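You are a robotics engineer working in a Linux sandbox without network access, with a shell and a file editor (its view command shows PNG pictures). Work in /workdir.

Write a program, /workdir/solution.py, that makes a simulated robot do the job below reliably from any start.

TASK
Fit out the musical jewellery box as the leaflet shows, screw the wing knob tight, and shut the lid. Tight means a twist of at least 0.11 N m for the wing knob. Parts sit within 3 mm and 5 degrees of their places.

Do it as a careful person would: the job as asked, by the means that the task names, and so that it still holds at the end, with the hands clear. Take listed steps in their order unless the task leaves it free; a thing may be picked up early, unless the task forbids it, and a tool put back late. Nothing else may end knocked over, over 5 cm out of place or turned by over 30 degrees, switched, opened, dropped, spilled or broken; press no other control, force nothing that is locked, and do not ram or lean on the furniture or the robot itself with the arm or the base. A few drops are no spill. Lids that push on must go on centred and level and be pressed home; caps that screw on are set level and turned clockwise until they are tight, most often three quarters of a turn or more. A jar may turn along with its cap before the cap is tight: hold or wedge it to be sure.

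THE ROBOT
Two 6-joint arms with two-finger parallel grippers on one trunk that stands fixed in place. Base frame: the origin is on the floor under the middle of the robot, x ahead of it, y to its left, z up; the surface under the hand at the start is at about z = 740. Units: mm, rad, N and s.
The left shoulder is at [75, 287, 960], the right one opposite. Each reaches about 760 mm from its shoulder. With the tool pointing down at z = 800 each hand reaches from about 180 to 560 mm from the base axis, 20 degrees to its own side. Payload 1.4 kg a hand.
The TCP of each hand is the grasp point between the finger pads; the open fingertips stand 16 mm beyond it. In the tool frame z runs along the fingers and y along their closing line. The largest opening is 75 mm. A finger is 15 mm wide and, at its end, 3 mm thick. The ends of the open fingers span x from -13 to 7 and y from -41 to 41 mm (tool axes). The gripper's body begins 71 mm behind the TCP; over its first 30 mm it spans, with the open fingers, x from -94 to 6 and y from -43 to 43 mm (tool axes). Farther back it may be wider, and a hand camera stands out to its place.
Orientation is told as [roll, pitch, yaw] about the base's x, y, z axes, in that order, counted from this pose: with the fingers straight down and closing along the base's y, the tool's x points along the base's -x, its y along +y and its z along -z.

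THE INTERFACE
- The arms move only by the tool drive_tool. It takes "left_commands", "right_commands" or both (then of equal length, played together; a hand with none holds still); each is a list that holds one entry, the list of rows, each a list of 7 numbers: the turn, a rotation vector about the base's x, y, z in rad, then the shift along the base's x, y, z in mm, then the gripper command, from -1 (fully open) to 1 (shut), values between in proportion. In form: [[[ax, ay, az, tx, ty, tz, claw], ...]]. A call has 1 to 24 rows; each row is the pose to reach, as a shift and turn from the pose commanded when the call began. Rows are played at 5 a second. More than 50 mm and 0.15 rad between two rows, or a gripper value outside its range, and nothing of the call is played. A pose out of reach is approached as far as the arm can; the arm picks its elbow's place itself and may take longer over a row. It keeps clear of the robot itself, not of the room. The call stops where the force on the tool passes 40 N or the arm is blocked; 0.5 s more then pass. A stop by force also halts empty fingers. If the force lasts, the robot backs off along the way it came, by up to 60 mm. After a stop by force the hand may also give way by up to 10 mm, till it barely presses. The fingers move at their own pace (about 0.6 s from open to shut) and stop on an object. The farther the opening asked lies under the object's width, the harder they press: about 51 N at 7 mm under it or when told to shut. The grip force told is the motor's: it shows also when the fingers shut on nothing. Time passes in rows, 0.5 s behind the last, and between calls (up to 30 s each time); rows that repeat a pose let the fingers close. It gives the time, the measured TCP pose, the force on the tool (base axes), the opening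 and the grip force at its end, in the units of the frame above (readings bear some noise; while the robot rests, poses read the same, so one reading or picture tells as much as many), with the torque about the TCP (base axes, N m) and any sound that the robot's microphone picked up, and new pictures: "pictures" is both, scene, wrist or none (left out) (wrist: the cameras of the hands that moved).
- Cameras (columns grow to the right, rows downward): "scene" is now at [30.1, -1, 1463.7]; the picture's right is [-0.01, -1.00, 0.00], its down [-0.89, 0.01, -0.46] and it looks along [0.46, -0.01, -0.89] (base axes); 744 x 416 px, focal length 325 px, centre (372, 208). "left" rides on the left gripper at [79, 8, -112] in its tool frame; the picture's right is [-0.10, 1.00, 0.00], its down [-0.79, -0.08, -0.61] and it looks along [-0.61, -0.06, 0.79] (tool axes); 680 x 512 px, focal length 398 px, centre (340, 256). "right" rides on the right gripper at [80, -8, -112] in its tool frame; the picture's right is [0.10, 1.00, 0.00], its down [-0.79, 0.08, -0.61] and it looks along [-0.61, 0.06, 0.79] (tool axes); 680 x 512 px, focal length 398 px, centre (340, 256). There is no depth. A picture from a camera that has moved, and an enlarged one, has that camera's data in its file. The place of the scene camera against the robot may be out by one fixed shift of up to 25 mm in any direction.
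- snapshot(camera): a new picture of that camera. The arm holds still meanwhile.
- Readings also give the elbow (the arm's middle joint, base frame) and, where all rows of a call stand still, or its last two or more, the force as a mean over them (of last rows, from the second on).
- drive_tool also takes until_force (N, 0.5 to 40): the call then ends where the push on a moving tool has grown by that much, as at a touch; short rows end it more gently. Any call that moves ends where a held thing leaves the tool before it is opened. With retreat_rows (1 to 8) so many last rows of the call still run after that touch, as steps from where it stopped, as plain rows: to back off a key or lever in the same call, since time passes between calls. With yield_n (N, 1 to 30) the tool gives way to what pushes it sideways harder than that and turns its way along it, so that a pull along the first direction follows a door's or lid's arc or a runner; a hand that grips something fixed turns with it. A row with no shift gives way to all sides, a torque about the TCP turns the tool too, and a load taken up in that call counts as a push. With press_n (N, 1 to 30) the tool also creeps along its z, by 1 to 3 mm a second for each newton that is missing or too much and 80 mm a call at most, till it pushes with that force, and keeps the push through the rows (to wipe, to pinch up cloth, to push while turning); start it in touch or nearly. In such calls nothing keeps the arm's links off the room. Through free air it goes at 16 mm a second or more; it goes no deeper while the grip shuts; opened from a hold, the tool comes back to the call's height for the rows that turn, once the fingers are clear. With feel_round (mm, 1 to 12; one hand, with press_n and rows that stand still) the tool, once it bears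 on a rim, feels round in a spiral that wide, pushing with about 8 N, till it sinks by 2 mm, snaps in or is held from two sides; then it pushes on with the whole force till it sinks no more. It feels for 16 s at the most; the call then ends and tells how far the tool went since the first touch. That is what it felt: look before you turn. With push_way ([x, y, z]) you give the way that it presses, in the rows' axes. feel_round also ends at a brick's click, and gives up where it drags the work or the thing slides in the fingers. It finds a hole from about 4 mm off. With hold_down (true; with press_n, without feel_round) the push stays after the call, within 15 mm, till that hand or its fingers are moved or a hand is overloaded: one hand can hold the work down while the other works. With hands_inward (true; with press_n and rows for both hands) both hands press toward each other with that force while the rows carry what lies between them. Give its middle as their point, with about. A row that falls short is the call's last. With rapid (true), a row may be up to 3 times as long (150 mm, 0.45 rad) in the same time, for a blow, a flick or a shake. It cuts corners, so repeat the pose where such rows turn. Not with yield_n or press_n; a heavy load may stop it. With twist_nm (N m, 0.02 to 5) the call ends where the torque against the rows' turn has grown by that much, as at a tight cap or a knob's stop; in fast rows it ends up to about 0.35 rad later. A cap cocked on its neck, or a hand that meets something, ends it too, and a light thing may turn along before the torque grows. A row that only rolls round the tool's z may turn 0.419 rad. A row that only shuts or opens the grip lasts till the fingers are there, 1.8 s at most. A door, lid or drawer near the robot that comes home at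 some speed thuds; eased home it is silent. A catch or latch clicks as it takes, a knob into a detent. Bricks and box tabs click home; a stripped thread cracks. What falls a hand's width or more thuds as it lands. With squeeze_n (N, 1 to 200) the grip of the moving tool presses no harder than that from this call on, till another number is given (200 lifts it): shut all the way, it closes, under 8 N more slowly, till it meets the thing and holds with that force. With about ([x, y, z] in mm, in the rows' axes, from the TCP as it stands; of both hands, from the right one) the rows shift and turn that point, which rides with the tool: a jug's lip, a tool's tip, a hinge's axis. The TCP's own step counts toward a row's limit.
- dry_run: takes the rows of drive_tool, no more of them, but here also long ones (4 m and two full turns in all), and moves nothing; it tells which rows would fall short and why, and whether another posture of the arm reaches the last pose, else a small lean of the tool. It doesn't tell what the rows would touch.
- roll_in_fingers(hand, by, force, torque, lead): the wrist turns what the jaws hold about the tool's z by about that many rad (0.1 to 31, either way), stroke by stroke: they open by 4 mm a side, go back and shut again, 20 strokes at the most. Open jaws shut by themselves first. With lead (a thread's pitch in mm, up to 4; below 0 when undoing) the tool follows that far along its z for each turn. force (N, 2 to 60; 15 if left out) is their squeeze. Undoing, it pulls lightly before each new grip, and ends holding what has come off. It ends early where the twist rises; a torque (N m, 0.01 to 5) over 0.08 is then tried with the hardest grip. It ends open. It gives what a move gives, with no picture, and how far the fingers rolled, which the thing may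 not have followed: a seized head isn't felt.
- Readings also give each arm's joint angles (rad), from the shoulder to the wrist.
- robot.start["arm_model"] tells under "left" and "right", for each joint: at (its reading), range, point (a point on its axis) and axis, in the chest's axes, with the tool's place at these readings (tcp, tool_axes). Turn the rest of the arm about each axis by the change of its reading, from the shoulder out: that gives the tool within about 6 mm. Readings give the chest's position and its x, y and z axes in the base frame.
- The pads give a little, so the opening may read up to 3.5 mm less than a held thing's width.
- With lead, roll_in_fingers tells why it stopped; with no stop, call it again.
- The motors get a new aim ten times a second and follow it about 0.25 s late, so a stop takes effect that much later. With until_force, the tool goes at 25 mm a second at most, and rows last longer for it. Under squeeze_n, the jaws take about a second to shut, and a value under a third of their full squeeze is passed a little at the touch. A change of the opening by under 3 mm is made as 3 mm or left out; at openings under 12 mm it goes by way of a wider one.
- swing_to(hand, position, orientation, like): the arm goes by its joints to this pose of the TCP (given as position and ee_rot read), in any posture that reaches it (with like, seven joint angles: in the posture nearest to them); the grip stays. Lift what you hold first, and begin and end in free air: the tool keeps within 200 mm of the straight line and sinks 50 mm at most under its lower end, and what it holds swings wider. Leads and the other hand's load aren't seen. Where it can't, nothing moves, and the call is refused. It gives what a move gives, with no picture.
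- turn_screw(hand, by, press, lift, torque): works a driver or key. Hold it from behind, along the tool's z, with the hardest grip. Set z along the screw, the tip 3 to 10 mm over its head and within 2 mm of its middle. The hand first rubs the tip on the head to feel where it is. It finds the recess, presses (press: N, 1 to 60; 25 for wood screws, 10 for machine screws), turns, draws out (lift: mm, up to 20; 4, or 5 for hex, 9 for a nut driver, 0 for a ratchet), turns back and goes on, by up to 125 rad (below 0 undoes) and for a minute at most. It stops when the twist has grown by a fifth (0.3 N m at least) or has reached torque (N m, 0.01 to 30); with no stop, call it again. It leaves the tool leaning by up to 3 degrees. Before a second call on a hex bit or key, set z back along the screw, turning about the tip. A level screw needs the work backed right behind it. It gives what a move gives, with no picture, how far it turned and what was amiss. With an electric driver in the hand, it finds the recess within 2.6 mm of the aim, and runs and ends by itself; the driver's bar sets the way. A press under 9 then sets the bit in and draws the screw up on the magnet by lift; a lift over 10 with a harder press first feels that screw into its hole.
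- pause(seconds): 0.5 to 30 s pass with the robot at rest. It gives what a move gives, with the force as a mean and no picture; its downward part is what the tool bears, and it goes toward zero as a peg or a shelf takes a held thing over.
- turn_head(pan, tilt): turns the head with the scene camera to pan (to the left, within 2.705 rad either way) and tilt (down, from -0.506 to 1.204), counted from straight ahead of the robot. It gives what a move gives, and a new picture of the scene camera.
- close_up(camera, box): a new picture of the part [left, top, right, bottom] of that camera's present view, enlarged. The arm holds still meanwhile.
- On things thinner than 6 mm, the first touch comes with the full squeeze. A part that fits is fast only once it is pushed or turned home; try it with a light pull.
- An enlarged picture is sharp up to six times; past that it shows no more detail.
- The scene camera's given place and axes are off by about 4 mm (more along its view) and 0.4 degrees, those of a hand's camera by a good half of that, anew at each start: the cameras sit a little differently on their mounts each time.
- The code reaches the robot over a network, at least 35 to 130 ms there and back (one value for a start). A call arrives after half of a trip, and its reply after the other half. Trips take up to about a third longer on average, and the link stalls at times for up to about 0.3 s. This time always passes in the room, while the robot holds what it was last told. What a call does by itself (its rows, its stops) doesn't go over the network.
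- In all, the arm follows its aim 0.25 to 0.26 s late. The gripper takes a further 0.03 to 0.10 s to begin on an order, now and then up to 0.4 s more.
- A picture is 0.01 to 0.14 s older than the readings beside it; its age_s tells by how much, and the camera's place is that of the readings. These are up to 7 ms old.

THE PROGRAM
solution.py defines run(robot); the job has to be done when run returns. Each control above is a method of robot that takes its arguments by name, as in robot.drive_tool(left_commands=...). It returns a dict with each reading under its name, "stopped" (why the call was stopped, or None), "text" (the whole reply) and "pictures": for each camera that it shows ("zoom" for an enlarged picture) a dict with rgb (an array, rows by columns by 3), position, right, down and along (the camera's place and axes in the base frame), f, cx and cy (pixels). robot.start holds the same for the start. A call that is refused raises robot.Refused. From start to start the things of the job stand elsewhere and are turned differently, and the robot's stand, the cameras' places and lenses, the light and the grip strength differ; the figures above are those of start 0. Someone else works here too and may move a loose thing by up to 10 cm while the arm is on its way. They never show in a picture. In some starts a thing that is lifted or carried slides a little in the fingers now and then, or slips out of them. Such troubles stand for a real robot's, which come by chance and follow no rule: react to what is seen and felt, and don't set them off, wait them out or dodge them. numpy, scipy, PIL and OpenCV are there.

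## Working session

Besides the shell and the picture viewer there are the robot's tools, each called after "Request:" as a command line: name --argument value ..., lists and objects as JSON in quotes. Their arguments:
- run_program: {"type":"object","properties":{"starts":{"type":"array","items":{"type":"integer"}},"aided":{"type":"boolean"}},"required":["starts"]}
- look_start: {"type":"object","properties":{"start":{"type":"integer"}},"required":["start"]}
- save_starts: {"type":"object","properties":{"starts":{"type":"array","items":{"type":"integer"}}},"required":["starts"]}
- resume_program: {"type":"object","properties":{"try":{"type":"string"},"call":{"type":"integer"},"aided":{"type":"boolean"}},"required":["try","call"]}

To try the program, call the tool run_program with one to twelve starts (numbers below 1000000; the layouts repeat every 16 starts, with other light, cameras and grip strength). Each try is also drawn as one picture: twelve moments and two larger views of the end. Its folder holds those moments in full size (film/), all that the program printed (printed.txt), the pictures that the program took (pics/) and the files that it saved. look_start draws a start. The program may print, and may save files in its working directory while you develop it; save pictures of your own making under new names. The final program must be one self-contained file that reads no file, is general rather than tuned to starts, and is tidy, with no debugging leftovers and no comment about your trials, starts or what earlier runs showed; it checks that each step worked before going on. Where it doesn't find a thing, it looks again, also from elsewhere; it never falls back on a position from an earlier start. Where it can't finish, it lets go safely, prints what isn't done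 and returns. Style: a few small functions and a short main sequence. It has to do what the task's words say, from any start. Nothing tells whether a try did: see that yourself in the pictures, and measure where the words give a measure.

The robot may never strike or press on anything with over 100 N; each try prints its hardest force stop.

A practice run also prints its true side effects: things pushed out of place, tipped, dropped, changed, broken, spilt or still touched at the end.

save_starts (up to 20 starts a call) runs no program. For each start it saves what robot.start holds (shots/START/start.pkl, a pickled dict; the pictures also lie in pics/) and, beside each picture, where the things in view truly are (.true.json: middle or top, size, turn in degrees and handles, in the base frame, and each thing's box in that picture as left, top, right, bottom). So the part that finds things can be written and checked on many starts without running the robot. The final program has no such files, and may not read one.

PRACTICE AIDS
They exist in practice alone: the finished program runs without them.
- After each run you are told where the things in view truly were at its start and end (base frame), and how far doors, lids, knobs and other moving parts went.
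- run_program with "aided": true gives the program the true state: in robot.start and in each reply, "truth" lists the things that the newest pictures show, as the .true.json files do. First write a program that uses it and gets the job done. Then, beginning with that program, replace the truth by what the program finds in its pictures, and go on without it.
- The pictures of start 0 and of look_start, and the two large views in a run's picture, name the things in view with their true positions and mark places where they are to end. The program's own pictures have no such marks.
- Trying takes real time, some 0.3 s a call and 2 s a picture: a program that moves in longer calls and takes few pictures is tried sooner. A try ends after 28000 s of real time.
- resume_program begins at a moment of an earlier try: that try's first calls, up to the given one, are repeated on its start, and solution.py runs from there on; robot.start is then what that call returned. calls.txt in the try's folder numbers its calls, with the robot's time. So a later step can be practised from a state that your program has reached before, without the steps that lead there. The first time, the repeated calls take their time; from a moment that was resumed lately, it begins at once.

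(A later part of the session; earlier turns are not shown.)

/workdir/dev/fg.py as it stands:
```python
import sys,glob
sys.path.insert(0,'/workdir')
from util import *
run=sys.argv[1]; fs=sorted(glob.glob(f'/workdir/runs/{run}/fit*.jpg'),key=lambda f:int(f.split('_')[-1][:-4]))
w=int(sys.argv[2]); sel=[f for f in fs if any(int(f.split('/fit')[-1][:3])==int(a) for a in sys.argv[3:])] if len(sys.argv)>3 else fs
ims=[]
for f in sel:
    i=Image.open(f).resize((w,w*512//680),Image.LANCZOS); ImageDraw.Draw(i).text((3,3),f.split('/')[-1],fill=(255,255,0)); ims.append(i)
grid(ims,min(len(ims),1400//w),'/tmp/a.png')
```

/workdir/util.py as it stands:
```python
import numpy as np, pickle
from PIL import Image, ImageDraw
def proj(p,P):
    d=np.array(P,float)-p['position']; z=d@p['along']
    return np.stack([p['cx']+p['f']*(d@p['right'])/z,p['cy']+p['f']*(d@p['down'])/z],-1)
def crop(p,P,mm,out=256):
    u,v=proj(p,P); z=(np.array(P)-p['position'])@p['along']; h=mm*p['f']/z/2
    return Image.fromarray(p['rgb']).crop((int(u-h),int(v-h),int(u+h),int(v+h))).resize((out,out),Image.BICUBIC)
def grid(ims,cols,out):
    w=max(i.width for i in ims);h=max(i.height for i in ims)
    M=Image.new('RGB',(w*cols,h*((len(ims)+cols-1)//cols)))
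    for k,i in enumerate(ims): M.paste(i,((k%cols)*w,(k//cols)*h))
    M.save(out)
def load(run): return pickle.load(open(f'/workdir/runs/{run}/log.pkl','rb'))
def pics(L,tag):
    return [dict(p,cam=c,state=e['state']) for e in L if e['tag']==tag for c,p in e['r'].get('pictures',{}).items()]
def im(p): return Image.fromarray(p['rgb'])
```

Request:
run_program --starts '[1,2,7,9]' --aided true

```text
start 1: the program ran to its end; ended at 1392 s after 859 calls; force stops 5, the hardest at 40 N; side effects: none; picture: runs/030_start1/film.png
truly, at the start (base frame, mm): jewellery box middle [396.0, -146.0, 757.0], turned -88.0 degrees; long divider middle [308.0, 95.0, 761.0], turned 4.0 degrees; short divider middle [311.0, 50.0, 761.0], turned 4.0 degrees; short divider middle [314.0, 5.0, 761.0], turned 4.0 degrees; music movement middle [377.0, -442.0, 757.0], turned 125.0 degrees; movement cover middle [295.0, 251.0, 756.0], turned 24.0 degrees; ring roll middle [254.0, -191.0, 757.0], turned -143.0 degrees; ring roll middle [243.0, -56.0, 757.0], turned 59.0 degrees; ring roll middle [198.0, -496.0, 757.0], turned -44.0 degrees; watch pillow middle [405.0, -341.0, 757.0], turned 46.0 degrees; watch pillow middle [251.0, -401.0, 757.0], turned 40.0 degrees; earring pad middle [512.0, -415.0, 755.0], turned -5.0 degrees; wing knob middle [515.0, 143.0, 746.0], turned -45.0 degrees; divider rack middle [311.0, 50.0, 748.0], turned -86.0 degrees; parts rest middle [318.0, 261.0, 747.0], turned 24.0 degrees; jewellery box glass lid middle [530.0, -141.0, 753.0], turned to 180.0 degrees (shut 0.0, open 180.0)
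truly, at the end (base frame, mm): jewellery box middle [378.0, -142.0, 757.0], turned -97.0 degrees; long divider middle [378.0, -142.0, 759.0], turned 83.0 degrees; short divider middle [383.0, -107.0, 759.0], turned -7.0 degrees; short divider middle [374.0, -177.0, 759.0], turned -7.0 degrees; music movement middle [408.0, -145.0, 763.0], turned -97.0 degrees; movement cover middle [408.0, -146.0, 771.0], turned -97.0 degrees; ring roll middle [361.0, -47.0, 762.0], turned -97.0 degrees; ring roll middle [355.0, -91.0, 762.0], turned 83.0 degrees; ring roll middle [358.0, -69.0, 762.0], turned 82.0 degrees; watch pillow middle [416.0, -75.0, 763.0], turned 83.0 degrees; watch pillow middle [400.0, -214.0, 763.0], turned -97.0 degrees; earring pad middle [340.0, -208.0, 761.0], turned -97.0 degrees; wing knob middle [416.0, -146.0, 787.0], turned 87.0 degrees; card drawer middle [338.0, 565.0, 755.0], turned -94.0 degrees; card drawer middle [338.0, 454.0, 755.0], turned -87.0 degrees; ring pad middle [470.0, 565.0, 751.0], turned -93.0 degrees
truly, parts that move: jewellery box glass lid turns from 0 (shut) to 180 (open) degrees: 180 at the start, -0 to 180 on the way, -0 at the end
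the fingers missed the wing knob
a move was cut short: stopped in row 1 (right hand): the held thing left the tool; the commanded pose is now the measured one
a move was cut short: stopped in row 7 (left hand): the force on the tool passed its limit at 40 N (the readings are from after the stop); the commanded pose is now the measured one
a move was cut short: stopped in row 7 (left hand): the force on the tool passed its limit at 40 N (the readings are from after the stop); the commanded pose is now the measured one
a move was cut short: stopped in row 13 (left hand): the force on the tool passed its limit at 40 N (the readings are from after the stop); the commanded pose is now the measured one
a move was cut short: stopped in row 13 (left hand): the force on the tool passed its limit at 40 N (the readings are from after the stop); the commanded pose is now the measured one
a move was cut short: stopped in row 9 (left hand): the force on the tool passed its limit at 40 N (the readings are from after the stop); the commanded pose is now the measured one
left: []

start 2: the program ran to its end; ended at 1764 s after 1052 calls; force stops 0; side effects: none; picture: runs/030_start2/film.png
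truly, at the start (base frame, mm): jewellery box middle [425.0, -41.0, 757.0], turned -88.0 degrees; long divider middle [414.0, 207.0, 761.0], turned 13.0 degrees; short divider middle [424.0, 164.0, 761.0], turned 13.0 degrees; short divider middle [435.0, 120.0, 761.0], turned 13.0 degrees; music movement middle [305.0, -213.0, 757.0], turned 91.0 degrees; movement cover middle [362.0, 321.0, 756.0], turned 17.0 degrees; ring roll middle [429.0, -362.0, 757.0], turned 102.0 degrees; ring roll middle [295.0, -87.0, 757.0], turned 134.0 degrees; ring roll middle [552.0, -398.0, 757.0], turned -102.0 degrees; watch pillow middle [551.0, -228.0, 757.0], turned -64.0 degrees; watch pillow middle [244.0, -414.0, 757.0], turned -33.0 degrees; earring pad middle [388.0, -273.0, 755.0], turned -169.0 degrees; divider rack middle [424.0, 164.0, 748.0], turned -77.0 degrees; parts rest middle [386.0, 328.0, 747.0], turned 17.0 degrees; jewellery box glass lid middle [560.0, -36.0, 753.0], turned to 180.0 degrees (shut 0.0, open 180.0); leaflet middle [734.0, -55.0, 873.0], turned -90.0 degrees
truly, at the end (base frame, mm): jewellery box middle [407.0, -49.0, 757.0], turned -88.0 degrees; long divider middle [407.0, -50.0, 759.0], turned -88.0 degrees; short divider middle [406.0, -14.0, 759.0], turned 2.0 degrees; short divider middle [409.0, -84.0, 759.0], turned 2.0 degrees; movement cover middle [430.0, -52.0, 780.0], turned -42.0 degrees; ring roll middle [374.0, 41.0, 762.0], turned -88.0 degrees; ring roll middle [374.0, 19.0, 762.0], turned -88.0 degrees; ring roll middle [375.0, -1.0, 762.0], turned 92.0 degrees; watch pillow middle [435.0, 23.0, 763.0], turned 92.0 degrees; watch pillow middle [436.0, -119.0, 776.0], turned -86.0 degrees; earring pad middle [381.0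, -120.0, 761.0], turned -88.0 degrees; wing knob middle [433.0, -46.0, 796.0], turned -90.0 degrees; card drawer middle [338.0, 504.0, 755.0], turned -87.0 degrees; card drawer middle [338.0, 615.0, 755.0], turned -94.0 degrees; parts rest middle [386.0, 328.0, 747.0], turned 17.0 degrees; brooch pad middle [470.0, 505.0, 751.0], turned -87.0 degrees
truly, parts that move: jewellery box glass lid turns from 0 (shut) to 180 (open) degrees: 180 at the start, 14.1 to 180 on the way, 14.1 at the end
the cover does not go in
the cover does not go in
the ring roll is not where it was
the pillow does not go in
a move was cut short: stopped in row 6 (left hand): the held thing left the tool; the commanded pose is now the measured one
the box is not where it was
the box is not to be seen
the box is not to be seen
the box is not to be seen
the box is not to be seen
left: ['shut the lid', 'put the box back']

start 7: the program ran to its end; ended at 1604 s after 948 calls; force stops 0; side effects: none; picture: runs/030_start7/film.png
truly, at the start (base frame, mm): jewellery box middle [430.0, -10.0, 757.0], turned -86.0 degrees; long divider middle [468.0, 270.0, 761.0], turned 0.0 degrees; short divider middle [468.0, 225.0, 761.0], turned 0.0 degrees; short divider middle [468.0, 180.0, 761.0], turned 0.0 degrees; music movement middle [595.0, -284.0, 757.0], turned -109.0 degrees; movement cover middle [383.0, 375.0, 756.0], turned -7.0 degrees; ring roll middle [296.0, -321.0, 757.0], turned -96.0 degrees; ring roll middle [391.0, -344.0, 757.0], turned 70.0 degrees; ring roll middle [339.0, -407.0, 757.0], turned 95.0 degrees; watch pillow middle [446.0, -223.0, 757.0], turned 60.0 degrees; watch pillow middle [557.0, -182.0, 757.0], turned 126.0 degrees;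 earring pad middle [543.0, -386.0, 755.0], turned 3.0 degrees; wing knob middle [565.0, 194.0, 746.0], turned -104.0 degrees; card drawer middle [388.0, 554.0, 755.0], turned -87.0 degrees; parts rest middle [408.0, 372.0, 747.0], turned -7.0 degrees; card drawer middle [388.0, 665.0, 755.0], turned -94.0 degrees
truly, at the end (base frame, mm): jewellery box middle [427.0, -11.0, 757.0], turned -82.0 degrees; long divider middle [427.0, -11.0, 759.0], turned -82.0 degrees; short divider middle [422.0, 24.0, 759.0], turned 8.0 degrees; short divider middle [432.0, -45.0, 759.0], turned 8.0 degrees; movement cover middle [456.0, -7.0, 771.0], turned -82.0 degrees; ring roll middle [390.0, 32.0, 762.0], turned -82.0 degrees; ring roll middle [386.0, 75.0, 762.0], turned 98.0 degrees; ring roll middle [387.0, 53.0, 762.0], turned -82.0 degrees; watch pillow middle [445.0, 63.0, 763.0], turned 98.0 degrees; watch pillow middle [465.0, -77.0, 763.0], turned -83.0 degrees; earring pad middle [406.0, -85.0, 761.0], turned -82.0 degrees; card drawer middle [388.0, 554.0, 755.0], turned -87.0 degrees; card drawer middle [388.0, 665.0, 755.0], turned -94.0 degrees; parts rest middle [408.0, 372.0, 747.0], turned -7.0 degrees; brooch pad middle [520.0, 555.0, 751.0], turned -87.0 degrees; ring pad middle [520.0, 665.0, 751.0], turned -93.0 degrees
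truly, parts that move: jewellery box glass lid turns from 0 (shut) to 180 (open) degrees: 180 at the start, -0 to 180 on the way, -0 at the end
the cover does not go in
the cover does not go in
the wing knob is not where it was
a move was cut short: stopped in row 4 (right hand): the held thing left the tool; the commanded pose is now the measured one
a move was cut short: stopped in row 5 (right hand): the held thing left the tool; the commanded pose is now the measured one
a move was cut short: stopped in row 3 (right hand): the held thing left the tool; the commanded pose is now the measured one
a move was cut short: stopped in row 4 (right hand): the held thing left the tool; the commanded pose is now the measured one
the lid is not shut
the box is not where it was
the box is not to be seen
the box is not to be seen
the box is not to be seen
the box is not to be seen
left: ['shut the lid', 'put the box back']

start 9: the program ran to its end; ended at 3744 s after 2238 calls; force stops 0; side effects: none; picture: runs/030_start9/film.png
truly, at the start (base frame, mm): jewellery box middle [402.0, -138.0, 757.0], turned -87.0 degrees; long divider middle [436.0, 115.0, 761.0], turned -8.0 degrees; short divider middle [429.0, 70.0, 761.0], turned -8.0 degrees; short divider middle [423.0, 26.0, 761.0], turned -8.0 degrees; music movement middle [486.0, -312.0, 757.0], turned -30.0 degrees; movement cover middle [368.0, 257.0, 756.0], turned -21.0 degrees; ring roll middle [201.0, -333.0, 757.0], turned -124.0 degrees; ring roll middle [252.0, -196.0, 757.0], turned -133.0 degrees; ring roll middle [598.0, -456.0, 757.0], turned 160.0 degrees; watch pillow middle [420.0, -424.0, 757.0], turned -152.0 degrees; watch pillow middle [285.0, -492.0, 757.0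], turned 51.0 degrees; earring pad middle [486.0, -519.0, 755.0], turned 17.0 degrees; wing knob middle [505.0, 180.0, 746.0], turned -67.0 degrees; divider rack middle [429.0, 70.0, 748.0], turned -98.0 degrees; parts rest middle [391.0, 248.0, 747.0], turned -21.0 degrees; jewellery box glass lid middle [536.0, -130.0, 753.0], turned to 180.0 degrees (shut 0.0, open 180.0)
truly, at the end (base frame, mm): jewellery box middle [399.0, -122.0, 757.0], turned -86.0 degrees; long divider middle [398.0, -122.0, 759.0], turned -86.0 degrees; short divider middle [396.0, -87.0, 759.0], turned 4.0 degrees; short divider middle [401.0, -157.0, 759.0], turned 3.0 degrees; music movement middle [428.0, -120.0, 763.0], turned -87.0 degrees; movement cover middle [429.0, -119.0, 771.0], turned -86.0 degrees; ring roll middle [201.0, -333.0, 757.0], turned -124.0 degrees; ring roll middle [252.0, -196.0, 757.0], turned -133.0 degrees; ring roll middle [598.0, -456.0, 757.0], turned 160.0 degrees; watch pillow middle [420.0, -424.0, 757.0], turned -152.0 degrees; watch pillow middle [285.0, -492.0, 757.0], turned 51.0 degrees; earring pad middle [486.0, -519.0, 755.0], turned 17.0 degrees; wing knob middle [377.0, -128.0, 752.0], turned -77.0 degrees; card drawer middle [338.0, 515.0, 755.0], turned -94.0 degrees; card drawer middle [338.0, 404.0, 755.0], turned -87.0 degrees; ring pad middle [470.0, 515.0, 751.0], turned -93.0 degrees
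truly, parts that move: jewellery box glass lid turns from 0 (shut) to 180 (open) degrees: 180 at the start, 180 to 180 on the way, 180 at the end
the short divider does not go in
the short divider does not go in
a move was cut short: stopped in row 5 (right hand): the held thing left the tool; the commanded pose is now the measured one
the fingers missed the wing knob
the fingers missed the wing knob
the wing knob does not get tight
the wing knob does not get tight
the wing knob does not get tight
the wing knob does not get tight
the wing knob does not get tight
the wing knob does not get tight
left: ['screw the wing knob tight', 'fit the ring roll', 'fit the ring roll', 'fit the ring roll', 'fit the earring pad', 'fit the pillow', 'fit the pillow', 'shut the lid', 'put the box back']
```

```bash
cd /workdir && cat runs/030_start1/notes.txt | cut -c1-170 | grep -v ' held \| sight \| lower '
```

```text
0 0s CHECKPOINT 0 0
0 0s STEP fit the long divider
13 13s survey []
18 34s learn left 0.73 [13.4 -26.9 10.7 -3.3 -3.0 1.4]
24 50s learn right 0.80 [0.6 -8.8 -7.3 -2.6 3.1 4.5]
24 50s way long divider 2.52 [('right', 10, 5.1, 25.1, 0), ('right', 10, 5.1, 12.1, 0)]
34 65s seize 4.10 5.10
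37 69s way long divider 2.06 [('right', False, 5.1, 0, 0), ('right', 10, 5.1, 12.1, 0)]
44 82s over 0 [-0.0 0.5 0.3 0.1 0.0 0.0]
55 96s inspect long divider 0.88 [-0.1 0.1 0.0 -0.2 -0.1 0.0]
56 96s TRUTH long divider [ 0.  0. 19.] 0 {'tilt': 0, 'foot_top_z': [746.0, 772.0]}
56 96s CHECKPOINT 1 56
56 96s STEP fit the short divider
56 96s way short divider 2.06 [('right', 0, 5.1, 25.1, 0), ('right', 0, 5.1, 12.1, 0)]
69 115s seize 4.10 5.10
72 118s way short divider 1.81 [('right', False, 5.1, 0, 0), ('right', 0, 5.1, 12.1, 0)]
80 129s over 0 [0.3 0.3 -0.3 0.1 -0.0 0.1]
91 143s inspect short divider 0.90 [-0.9 -0.5 1.0 0.2 0.9 -0.1]
92 143s TRUTH short divider [36.  -0.3 19. ] 0 {'tilt': 0, 'foot_top_z': [746.0, 772.0]}
92 143s CHECKPOINT 2 92
92 143s STEP fit the short divider
92 143s way short divider 2.12 [('right', 0, 5.1, 25.1, 0), ('right', 0, 5.1, 12.1, 0)]
103 158s seize 3.70 5.10
106 162s way short divider 1.84 [('right', False, 5.1, 0, 0), ('right', 0, 5.1, 12.1, 0)]
117 175s over 0 [-1.5 -0.8 -1.3 -0.0 0.3 -0.0]
128 189s inspect short divider 0.86 [-0.6 -0.4 0.5 0.1 0.6 0.1]
129 189s TRUTH short divider [-34.   -0.8  19. ] 0 {'tilt': 0, 'foot_top_z': [746.0, 772.0]}
129 189s CHECKPOINT 3 129
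129 189s STEP fit the movement
129 189s way movement 2.97 [('right', 0, 26, 46, 0), ('right', 0, 26, 33, 0)]
142 209s seize 24.80 26
145 212s way movement 2.01 [('right', False, 26, 0, 0), ('right', 0, 26, 33, 0)]
157 231s over 0 [-0.6 -0.1 -1.4 -0.1 0.2 0.2]
167 244s inspect movement 0.71 [-1.0 -0.1 0.8 0.2 -0.1 -0.1]
168 244s TRUTH music movement [ 0. 29. 23.] 0 {'tilt': 0, 'foot_top_z': [746.0, 781.0]}
168 244s CHECKPOINT 4 168
168 244s STEP fit the cover
168 244s way cover 6.63 [('left', 0, 62, 75, 0), ('left', 0, 62, 75, 0)]
180 267s seize 61.50 62
183 271s way cover 6.40 [('left', False, 62, 0, 0), ('left', 0, 62, 75, 0)]
191 285s way cover 4.26 [('right', 20, 62, 75, 0), ('right', 20, 62, 69, 3)]
205 309s seize 60.90 62
208 312s way cover 2.95 [('right', False, 62, 0, 0), ('right', 20, 62, 69, 2)]
219 328s over 0 [-0.7 0.3 -1.2 -0.0 0.2 0.0]
226 336s inspect cover 0.87 [-1.6 -1.4 1.8 -0.7 0.1 0.3]
227 336s TRUTH movement cover [ 1. 29. 31.] 1 {'tilt': 0, 'foot_top_z': [769.0, 774.0]}
227 336s CHECKPOINT 5 227
227 336s STEP fit the wing knob
227 336s way wing knob 10.90 [('left', 10, 12, 32, 0), ('right', 0, 4, 11, 0)]
239 366s seize 11.20 12
242 370s way wing knob 10.47 [('left', False, 12, 0, 0), ('right', 0, 4, 11, 0)]
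248 387s pass 0.42 [-7.8 6.7 -4.7 -0.7 -0.0 1.1]
250 389s pass 0.41 [-0.4 -0.1 0.7 -0.1 -0.1 0.2]
254 395s seize 10.50 4
254 395s TROUBLE the fingers missed the wing knob
255 395s TRUTH lid [180.0] [([396.0, -146.0, 757.0], -88.0)]
259 399s way wing knob 10.45 [('left', False, 12, 0, 0), ('right', 0, 4, 11, 0)]
266 418s pass 0.42 [-11.8 0.7 2.0 0.5 -1.0 1.9]
268 421s pass 0.41 [-0.3 0.8 -0.5 -0.2 -0.2 0.2]
276 430s seize 3.10 4
280 439s way wing knob 4.32 [('right', False, 4, 0, 0), ('right', 0, 4, 20, 0)]
288 456s way wing knob 2.18 [('right', 0, 4, 24, 0), ('right', 0, 4, 11, 0)]
301 470s TRUTH lid [180.0] [([396.0, -146.0, 757.0], -88.0)]
304 475s way wing knob 2.19 [('right', 0, 4, 24, 0), ('right', 0, 4, 11, 0)]
315 488s seize 3.10 4
318 492s way wing knob 4.32 [('right', False, 4, 0, 0), ('right', 0, 4, 20, 0)]
326 508s way wing knob 2.19 [('right', 0, 4, 24, 0), ('right', 0, 4, 11, 0)]
337 522s seize 3.10 4
340 526s way wing knob 1.97 [('right', False, 4, 0, 0), ('right', 0, 4, 11, 0)]
352 547s over 0 [1.0 -0.2 0.8 -0.2 -0.2 -0.1]
355 557s thread [0.7, -0.1, 1.6] [-0.5 0.4 -2.0 0.1 0.1 0.0]
357 565s thread [3.1, 1.2, 3.8] [0.7 -1.5 -2.8 0.3 -0.1 -179.4]
362 570s inspect wing knob 0.65 [-0.4 0.2 -1.6 -0.7 -0.7 -0.6]
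363 570s TRUTH wing knob [ 0.3 37.  51. ] 31 {'tilt': 0, 'foot_top_z': [778.0, 804.0]}
363 570s CHECKPOINT 6 363
363 570s STEP screw the wing knob tight
363 570s strokes right 0.00 -70.00
369 580s inspect wing knob 0.73 [-0.6 0.6 -0.6 -0.0 -0.3 -0.4]
373 588s stroke [0.05, 0.06]
387 610s stroke [0.07, 0.05, 0.05, 0.08, 0.08, 0.01, 0.06, 0.08]
401 632s stroke [0.06, 0.05, 0.06, 0.07, 0.05, 0.03, 0.1, 0.05]
415 654s stroke [0.02, 0.1, 0.05, 0.08, 0.09, 0.05, 0.06, 0.06]
429 676s stroke [0.05, 0.08, 0.05, 0.08, 0.08, 0.06, 0.06, 0.02]
443 697s stroke [0.06, 0.04, 0.1, 0.09, 0.03, 0.05, 0.06, 0.05]
457 719s stroke [0.04, 0.06, 0.07, 0.06, 0.05, 0.0, 0.1, 0.04]
471 741s stroke [0.05, 0.08, 0.06, 0.06, 0.08, 0.06, 0.05, 0.03]
485 763s stroke [0.08, 0.03, 0.06, 0.07, 0.04, 0.06, 0.07, 0.05]
499 785s stroke [0.04, 0.08, 0.08, 0.06, 0.09, 0.06, 0.08, 0.06]
513 807s stroke [0.05, 0.09, 0.04, 0.06, 0.07, 0.05, 0.07, 0.08]
527 829s stroke [0.05, 0.08, 0.06, 0.07, 0.07, 0.08, 0.08, 0.21]
534 841s tight 1 0.33 [np.float64(0.07010982563199407), np.float64(0.06112396941306356), np.float64(0.0245920083572206), np.float64(0.04947301095202102), np.float64(0.057
538 844s inspect wing knob 0.28 [-0.1 -0.7 -1.7 -0.1 0.1 0.6]
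539 844s TRUTH wing knob [ 0.  38.1 47. ] 4 {'tilt': 0, 'foot_top_z': [774.0, 799.0]}
539 844s CHECKPOINT 7 539
539 844s STEP fit the ring roll
539 844s way ring roll 5.14 [('right', 0, 53, 73, 0), ('right', 0, 53, 60, 10)]
553 867s seize 45.20 53
556 871s way ring roll 5.53 [('right', False, 53, 0, 0), ('right', 0, 53, 60, 11)]
567 889s over 0 [-0.0 -0.1 -0.3 -0.1 0.0 -0.1]
576 900s inspect ring roll 0.73 [0.7 0.8 0.2 -0.0 -0.7 -0.2]
577 900s TRUTH ring roll [-91.6 -29.8  23. ] 0 {'tilt': 0, 'foot_top_z': [746.0, 779.0]}
577 900s CHECKPOINT 8 577
577 900s STEP fit the ring roll
577 900s way ring roll 5.07 [('right', 0, 53, 73, 0), ('right', 0, 53, 60, 10)]
587 918s seize 46.60 53
590 922s way ring roll 4.84 [('right', False, 53, 0, 0), ('right', 1, 53, 60, 10)]
600 938s over 0 [-0.4 0.2 0.1 -0.0 0.0 0.1]
610 951s inspect ring roll 0.85 [-0.4 -0.8 0.5 0.2 -0.2 -0.1]
611 951s TRUTH ring roll [-48.  -29.7  23. ] -1 {'tilt': 0, 'foot_top_z': [746.0, 779.0]}
611 951s CHECKPOINT 9 611
611 951s STEP fit the ring roll
611 951s way ring roll 5.09 [('right', 0, 53, 73, 0), ('right', 0, 53, 60, 10)]
622 973s seize 43.90 53
625 976s way ring roll 4.88 [('right', False, 53, 0, 0), ('right', 1, 53, 60, 10)]
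634 997s over 0 [0.3 0.0 -0.5 0.0 -0.0 -0.2]
643 1008s inspect ring roll 0.84 [0.7 0.3 1.0 -0.1 0.1 -0.0]
644 1008s TRUTH ring roll [-71.  -28.5  23. ] -1 {'tilt': 0, 'foot_top_z': [746.0, 779.0]}
644 1008s CHECKPOINT 10 644
644 1008s STEP fit the earring pad
644 1008s way earring pad 5.30 [('right', 0, 62, 75, 0), ('right', 0, 62, 69, 10)]
660 1031s seize 49.30 62
663 1035s way earring pad 4.81 [('right', False, 62, 0, 0), ('right', 0, 62, 69, 10)]
674 1055s over 0 [-0.8 0.6 0.0 -0.0 0.2 0.2]
683 1066s inspect earring pad 0.72 [-0.5 -0.4 -1.3 0.1 0.2 0.0]
684 1066s TRUTH earring pad [ 70.1 -31.6  21. ] 0 {'tilt': 0, 'foot_top_z': [746.0, 776.0]}
684 1066s CHECKPOINT 11 684
684 1066s STEP fit the pillow
684 1066s way pillow 4.93 [('right', 10, 49, 69, 0), ('right', 10, 49, 56, 9)]
700 1091s seize 36.40 49
703 1095s way pillow 5.84 [('right', False, 49, 0, 0), ('right', 11, 49, 56, 11)]
714 1113s over 0 [-1.2 -0.1 -2.1 -0.2 0.3 -0.1]
717 1120s ring 0.80 [1.8, 0.9, -0.5] [-4.1 -0.7 6.4 -0.3 0.7 -0.1]
723 1127s inspect pillow 0.94 [-0.5 0.2 0.6 0.5 -0.4 -0.6]
724 1127s TRUTH watch pillow [-70.1  29.6  23. ] -1 {'tilt': 0, 'foot_top_z': [746.0, 781.0]}
724 1127s CHECKPOINT 12 724
724 1127s STEP fit the pillow
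724 1127s way pillow 4.88 [('right', 10, 49, 69, 0), ('right', 10, 49, 56, 9)]
738 1148s seize 36.40 49
741 1152s way pillow 5.09 [('right', False, 49, 0, 0), ('right', 10, 49, 56, 10)]
753 1172s over 0 [-1.2 0.1 -1.2 0.0 0.3 -0.0]
762 1184s inspect pillow 0.95 [0.5 0.4 0.6 -0.1 -0.4 -0.0]
763 1184s TRUTH watch pillow [70.  29.5 23. ] 0 {'tilt': 0, 'foot_top_z': [746.0, 781.0]}
763 1184s CHECKPOINT 13 763
763 1184s STEP shut the lid
763 1184s lid plan 115.00 right
776 1207s lid grip 6.80 32.40
782 1221s lid 0.56 121.00 [-0.8 -7.6 8.1 1.0 3.9 -3.7]
783 1232s STOPPED stopped in row 7 (left hand): the force on the tool passed its limit at 40 N (the readings are from after the stop); the commanded pose is now the measu
784 1232s TROUBLE a move was cut short: stopped in row 7 (left hand): the force on the tool passed its limit at 40 N (the readings are from after the stop); the commanded
785 1232s TRUTH lid [125.1] [([380.0, -139.0, 757.0], -95.0)]
785 1234s STOPPED stopped in row 7 (left hand): the force on the tool passed its limit at 40 N (the readings are from after the stop); the commanded pose is now the measu
786 1234s TROUBLE a move was cut short: stopped in row 7 (left hand): the force on the tool passed its limit at 40 N (the readings are from after the stop); the commanded
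787 1234s TRUTH lid [125.1] [([380.0, -139.0, 757.0], -95.0)]
787 1237s STOPPED stopped in row 13 (left hand): the force on the tool passed its limit at 40 N (the readings are from after the stop); the commanded pose is now the meas
788 1237s TROUBLE a move was cut short: stopped in row 13 (left hand): the force on the tool passed its limit at 40 N (the readings are from after the stop); the commande
789 1237s TRUTH lid [125.1] [([380.0, -139.0, 757.0], -95.0)]
789 1240s STOPPED stopped in row 13 (left hand): the force on the tool passed its limit at 40 N (the readings are from after the stop); the commanded pose is now the meas
790 1240s TROUBLE a move was cut short: stopped in row 13 (left hand): the force on the tool passed its limit at 40 N (the readings are from after the stop); the commande
791 1240s TRUTH lid [125.1] [([380.0, -139.0, 757.0], -95.0)]
791 1243s STOPPED stopped in row 9 (left hand): the force on the tool passed its limit at 40 N (the readings are from after the stop); the commanded pose is now the measu
792 1243s TROUBLE a move was cut short: stopped in row 9 (left hand): the force on the tool passed its limit at 40 N (the readings are from after the stop); the commanded
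793 1243s TRUTH lid [125.2] [([380.0, -140.0, 757.0], -95.0)]
797 1250s lid plan 130.00 right
815 1280s lid grip 6.80 48.50
820 1292s lid 0.70 133.00 [7.5 -8.3 26.7 -5.7 -5.5 1.8]
823 1305s TRUTH lid [131.4] [([379.0, -141.0, 757.0], -97.0)]
830 1318s lid 0.75 109.00 [-6.3 1.4 6.8 0.6 3.0 -0.3]
831 1318s TRUTH lid [110.8] [([378.0, -142.0, 757.0], -97.0)]
834 1330s TRUTH lid [95.3] [([378.0, -142.0, 757.0], -97.0)]
837 1333s TRUTH lid [67.0] [([378.0, -142.0, 757.0], -97.0)]
840 1337s lid 0.48 44.00 [4.4 10.3 0.3 -0.9 -1.2 0.3]
841 1337s TRUTH lid [47.2] [([378.0, -142.0, 757.0], -97.0)]
844 1351s lid 0.51 16.00 [-2.2 -2.2 -1.0 -0.8 -0.8 0.3]
845 1351s TRUTH lid [16.1] [([378.0, -142.0, 757.0], -97.0)]
854 1372s lid 0.49 1.50 [1.1 -1.3 0.7 -0.2 -1.2 0.3]
855 1372s TRUTH lid [-0.0] [([378.0, -142.0, 757.0], -97.0)]
856 1382s CHECKPOINT 14 856
856 1382s STEP put the box back
```

View /workdir/runs/030_start1/film.png

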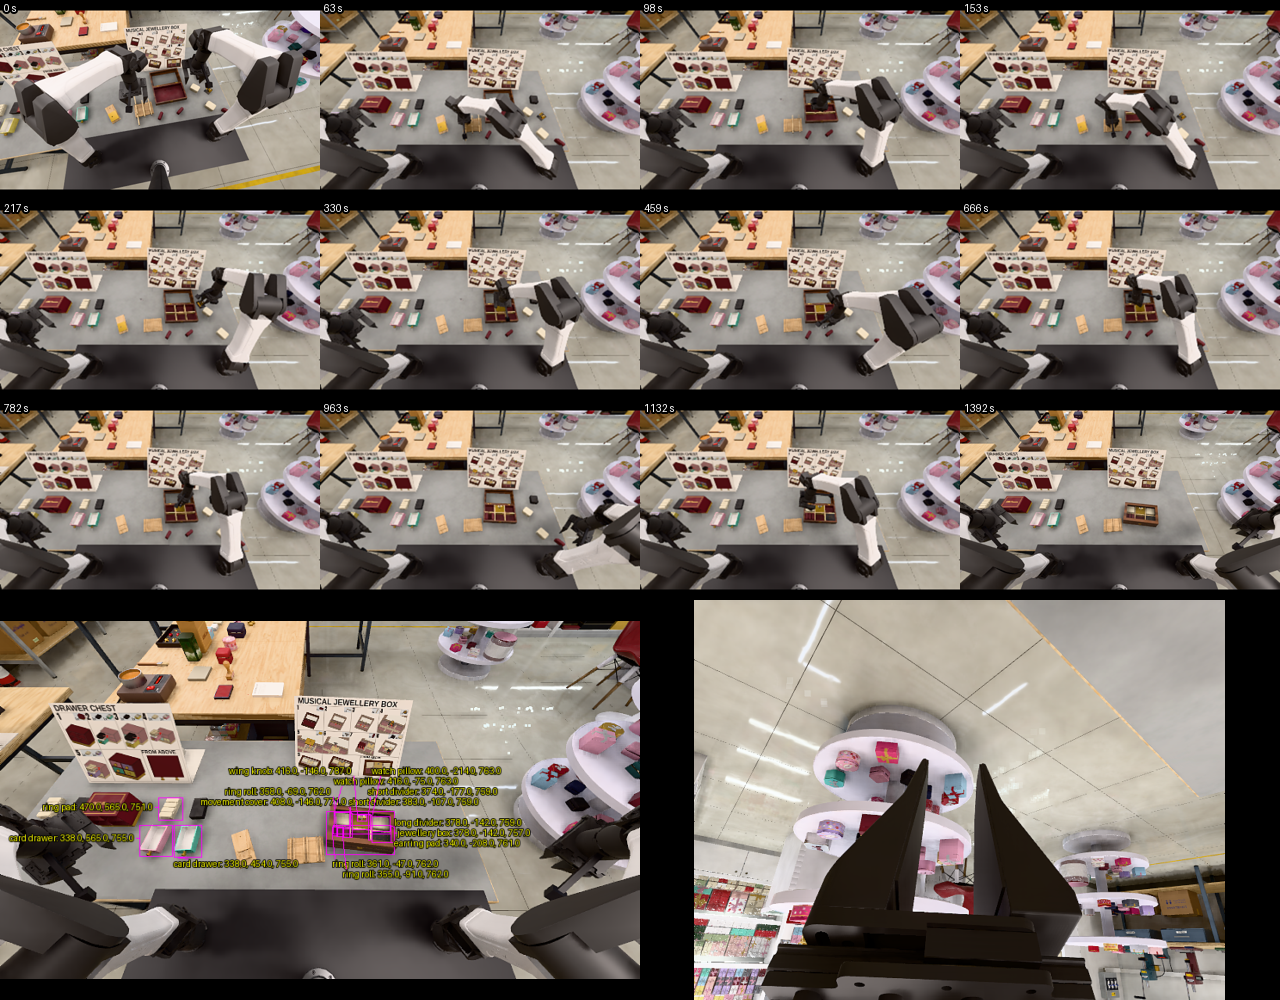

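```bash
cd /workdir && sed -i 's/np.float64([0-9.]*),\? \?//g' runs/030*/notes.txt; cat runs/030_start2/notes.txt | cut -c1-150 | grep -v ' sight \|CHECKP\| way \| over ' | sed -n '/fit the movement/,/screw the wing/p'
```

```text
147 238s STEP fit the movement
160 262s seize 24.60 26
163 266s held 0.64 [-0.4 0.2 -0.7 -0.1 0.5 -0.0]
165 272s held 0.56 [0.1 -0.2 -0.5 -0.4 -0.7 0.0]
182 297s seize 24.60 26
185 301s held 0.57 [0.1 0.1 0.3 -0.1 0.5 -0.1]
188 307s held 0.60 [0.2 -0.1 -0.2 0.2 0.1 -0.1]
190 310s held 0.59 [0.4 -0.0 -0.4 0.2 0.4 0.3]
197 319s lower [0.6, 0.4, 0.6] [-2.3 -1.1 26.2 -0.2 0.3 0.0]
198 320s lower [-1.1, -2.4, 0.5] [-1.5 -1.2 20.7 -0.2 0.2 -0.1]
199 322s lower [0.4, -0.5, -0.3] [0.8 0.2 16.3 0.1 -0.3 -0.1]
200 324s lower [0.0, 1.0, -0.3] [0.2 -0.4 10.1 -0.0 -0.1 -0.1]
201 325s lower [-2.2, -0.8, 1.1] [-1.1 -0.3 3.7 -0.1 -0.1 -0.0]
202 326s lower [-3.5, -2.3, 0.8] [-0.3 -0.5 0.4 -0.0 -0.1 -0.0]
207 331s inspect movement 0.58 [-1.5 -0.4 2.0 0.2 -0.7 0.6]
208 331s TRUTH music movement [ 1. 29. 23.] 0 {'tilt': 0, 'foot_top_z': [746.0, 781.0]}
208 331s STEP fit the cover
223 357s seize 61.00 62
226 360s held 0.66 [-1.7 -0.3 1.1 0.2 0.3 0.2]
229 367s held 0.74 [0.6 0.3 0.0 -0.4 0.5 0.1]
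231 370s held 0.66 [-0.4 -0.1 0.6 -0.4 -0.2 -0.3]
237 378s lower [-1.7, 0.6, 5.3] [1.1 0.5 12.6 -0.1 -0.2 0.1]
238 382s ring 0.80 [3.8, -4.9, 4.0] [0.3 0.0 13.1 -0.1 -0.2 0.0]
239 384s lower [-0.6, 0.3, 4.0] [0.8 0.2 12.6 -0.1 -0.2 0.0]
240 388s ring 1.30 [2.4, -0.9, 2.3] [-0.0 -0.5 13.0 0.0 -0.2 0.0]
241 390s lower [0.9, -0.9, 5.2] [1.1 0.6 12.7 0.0 -0.2 0.2]
242 394s ring 1.80 [-0.1, 0.4, 2.5] [-0.4 -0.5 13.1 0.1 0.0 0.0]
243 396s lower [-0.8, -0.3, 3.6] [0.7 1.0 12.8 0.1 -0.1 0.3]
244 400s ring 2.40 [4.1, -3.9, 3.8] [-0.8 -0.2 13.1 0.2 -0.1 -0.1]
245 401s lower [-0.7, 0.0, 5.7] [0.5 1.0 12.4 0.1 -0.1 0.2]
246 406s ring 3.00 [1.2, -1.4, 3.2] [-1.1 -0.3 13.1 0.1 -0.1 -0.1]
247 407s lower [-2.4, 3.7, 3.1] [-0.2 0.5 12.6 0.1 0.1 0.1]
248 412s ring 3.60 [3.0, -2.8, 2.7] [-0.9 -0.4 13.3 0.2 0.1 -0.3]
249 413s lower [1.9, -0.3, 4.6] [0.3 0.7 12.8 0.1 0.1 0.0]
249 413s TROUBLE the cover does not go in
250 413s TRUTH lid [180.0] [([425.0, -41.0, 757.0], -88.0)]
252 416s held 0.72 [-0.3 0.1 -0.3 0.0 -0.7 -0.2]
255 420s held 0.74 [0.5 -0.2 -0.1 -0.4 0.9 -0.1]
257 422s held 0.76 [0.9 0.1 -1.6 0.2 0.1 0.5]
261 429s lower [-0.9, 1.8, 4.8] [-1.1 -0.6 12.6 -0.1 0.0 -0.1]
262 433s ring 0.80 [2.2, -1.4, 3.0] [-1.0 -0.6 13.1 0.1 0.2 -0.2]
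263 434s lower [-0.3, -1.0, 5.0] [-0.2 0.1 13.1 0.1 0.2 -0.1]
264 439s ring 1.30 [0.1, 1.1, 2.2] [-1.3 -1.5 13.4 -0.0 0.1 -0.0]
265 440s lower [1.2, -1.3, 3.8] [-0.0 0.1 13.1 0.1 0.1 0.1]
266 445s ring 1.80 [3.7, -4.3, 4.6] [-1.8 -1.2 13.4 0.1 0.1 -0.3]
267 446s lower [1.3, -2.6, 5.6] [-0.2 0.3 12.9 0.1 0.1 -0.1]
268 451s ring 2.40 [2.6, -2.2, 3.2] [-1.5 -1.3 13.3 0.2 0.1 -0.4]
269 452s lower [0.9, -1.8, 4.4] [0.1 0.5 13.1 0.2 0.1 -0.0]
270 457s ring 3.00 [2.8, -2.9, 4.0] [-1.2 -1.4 13.7 0.1 0.1 -0.3]
271 458s lower [0.4, -0.6, 4.3] [0.2 0.1 13.1 0.1 0.1 0.0]
272 463s ring 3.60 [4.1, -3.1, 5.2] [-1.6 -1.3 13.5 0.2 0.2 -0.2]
273 464s lower [1.9, -3.4, 5.5] [0.1 0.1 13.3 0.1 0.2 -0.0]
273 464s TROUBLE the cover does not go in
274 464s TRUTH lid [180.0] [([425.0, -41.0, 757.0], -88.0)]
276 467s held 0.78 [-1.4 0.2 1.3 0.2 -1.2 -0.2]
279 471s held 0.76 [0.0 -0.1 0.5 -0.4 0.5 -0.0]
281 475s held 0.64 [-0.5 0.0 -0.1 -0.1 -3.1 0.2]
288 483s lower [0.4, -0.1, 1.4] [0.3 -0.3 9.4 -0.1 -0.2 0.2]
289 487s ring 0.80 [4.5, -3.1, 0.2] [-3.1 1.1 2.6 0.4 0.7 -0.0]
290 489s lower [0.7, -0.9, 0.9] [-1.9 1.6 -1.3 0.3 0.5 0.1]
295 494s inspect cover 0.74 [-1.7 1.7 0.6 -0.1 -2.5 0.4]
296 494s TRUTH movement cover [-2.  28.1 31. ] 0 {'tilt': 0, 'foot_top_z': [769.0, 774.0]}
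296 494s STEP fit the wing knob
309 518s seize 11.20 12
312 521s held 0.60 [1.5 -0.3 -0.5 0.1 1.8 -0.4]
314 532s held 0.58 [-0.0 -0.2 0.0 0.0 0.1 0.2]
319 542s pass 0.36 [9.1 3.6 -0.6 2.1 -1.1 1.1]
321 545s pass 0.33 [1.6 0.6 -1.3 0.1 0.1 -0.1]
328 553s seize 3.10 4
332 562s held 0.63 [-4.0 -0.1 -0.7 0.0 0.6 -0.1]
335 578s held 0.53 [-0.0 -0.0 0.1 0.0 -0.7 0.0]
354 602s seize 3.10 4
357 606s held 0.59 [-0.4 -0.0 0.2 -0.1 0.0 -0.2]
361 618s held 0.46 [-0.1 0.1 0.2 -0.0 -1.3 -0.0]
363 623s held 0.52 [0.2 -0.1 0.0 -0.1 0.4 -0.2]
372 639s thread [-0.2, -0.6, 4.1] [-0.6 -1.4 2.5 -0.2 0.1 -0.2]
374 647s thread [3.1, 2.1, 4.7] [0.4 0.4 0.0 0.4 0.3 -179.7]
379 652s inspect wing knob 0.57 [-0.3 0.7 -1.0 1.4 1.3 -0.7]
380 652s TRUTH wing knob [-0.7 37.  51. ] 30 {'tilt': 0, 'foot_top_z': [778.0, 804.0]}
380 652s STEP screw the wing knob tight
```

```bash
cd /workdir && grep ' sight \| over ' runs/030_start2/notes.txt | sed -n '14,40p' | cut -c1-120; python3 dev/fg.py 030_start2 460 231 257 281 295
```

```text
113 190s sight short divider 0.69 [-1.3 -0.4 0.4 0.0 -0.2 -0.1]
123 202s sight box 0.68 [-3.4 0.6 3.4 -0.5 0.0 -0.3]
125 205s sight box 0.67 [1.2 1.2 0.8 -0.2 0.0 0.2]
131 212s over 0 [-2.4 1.4 -1.6 0.3 0.4 -0.0]
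146 238s sight box 0.68 [0.0 -0.5 0.1 0.0 -0.1 -0.0]
153 254s sight movement 0.63 [-1.8 -0.9 -0.9 0.2 0.2 0.3]
155 257s sight movement 0.58 [0.3 0.2 -0.6 0.1 0.1 -0.3]
176 291s sight movement 0.63 [-8.8 1.0 -0.5 -0.6 0.5 -0.8]
178 293s sight movement 0.58 [-0.5 -0.2 -0.4 -0.0 0.0 0.3]
188 307s sight box 0.73 [1.1 3.4 2.5 0.7 -0.4 -0.3]
190 310s sight box 0.71 [-0.6 1.3 -0.1 0.3 0.0 0.1]
196 317s over 0 [2.0 0.5 3.1 0.0 -0.3 -0.1]
207 331s sight box 0.72 [0.3 0.3 1.9 -0.1 -0.2 0.2]
214 348s sight cover 0.63 [-5.1 0.1 -4.0 1.5 0.7 -0.3]
216 350s sight cover 0.69 [-0.8 0.3 -0.7 0.1 -0.0 -0.1]
229 367s sight box 0.60 [-0.4 -11.6 -0.0 -0.8 -0.4 0.3]
231 370s sight box 0.59 [-0.4 -1.4 0.9 -0.2 0.1 -0.1]
236 376s over 0 [0.4 -0.1 0.4 -0.1 -0.1 -0.1]
255 420s sight box 0.58 [1.0 2.6 -0.8 -0.1 -0.1 0.2]
257 422s sight box 0.60 [1.8 -0.0 1.7 -0.1 -0.1 0.1]
260 427s over 0 [0.0 0.4 0.1 -0.1 0.1 -0.1]
279 471s sight box 0.65 [-7.4 5.1 3.6 -0.1 0.8 -0.7]
281 475s sight box 0.66 [1.1 -0.7 1.0 -0.1 -0.0 0.1]
287 481s over 0 [0.0 2.2 -1.2 0.4 0.0 -0.0]
295 494s sight box 0.72 [-0.5 0.3 0.8 -0.2 -0.1 -0.1]
300 508s sight wing knob 0.51 [-10.4 -2.4 -4.6 0.2 -0.0 0.7]
302 510s sight wing knob 0.55 [0.5 -0.9 -0.3 0.0 -0.0 0.3]
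```

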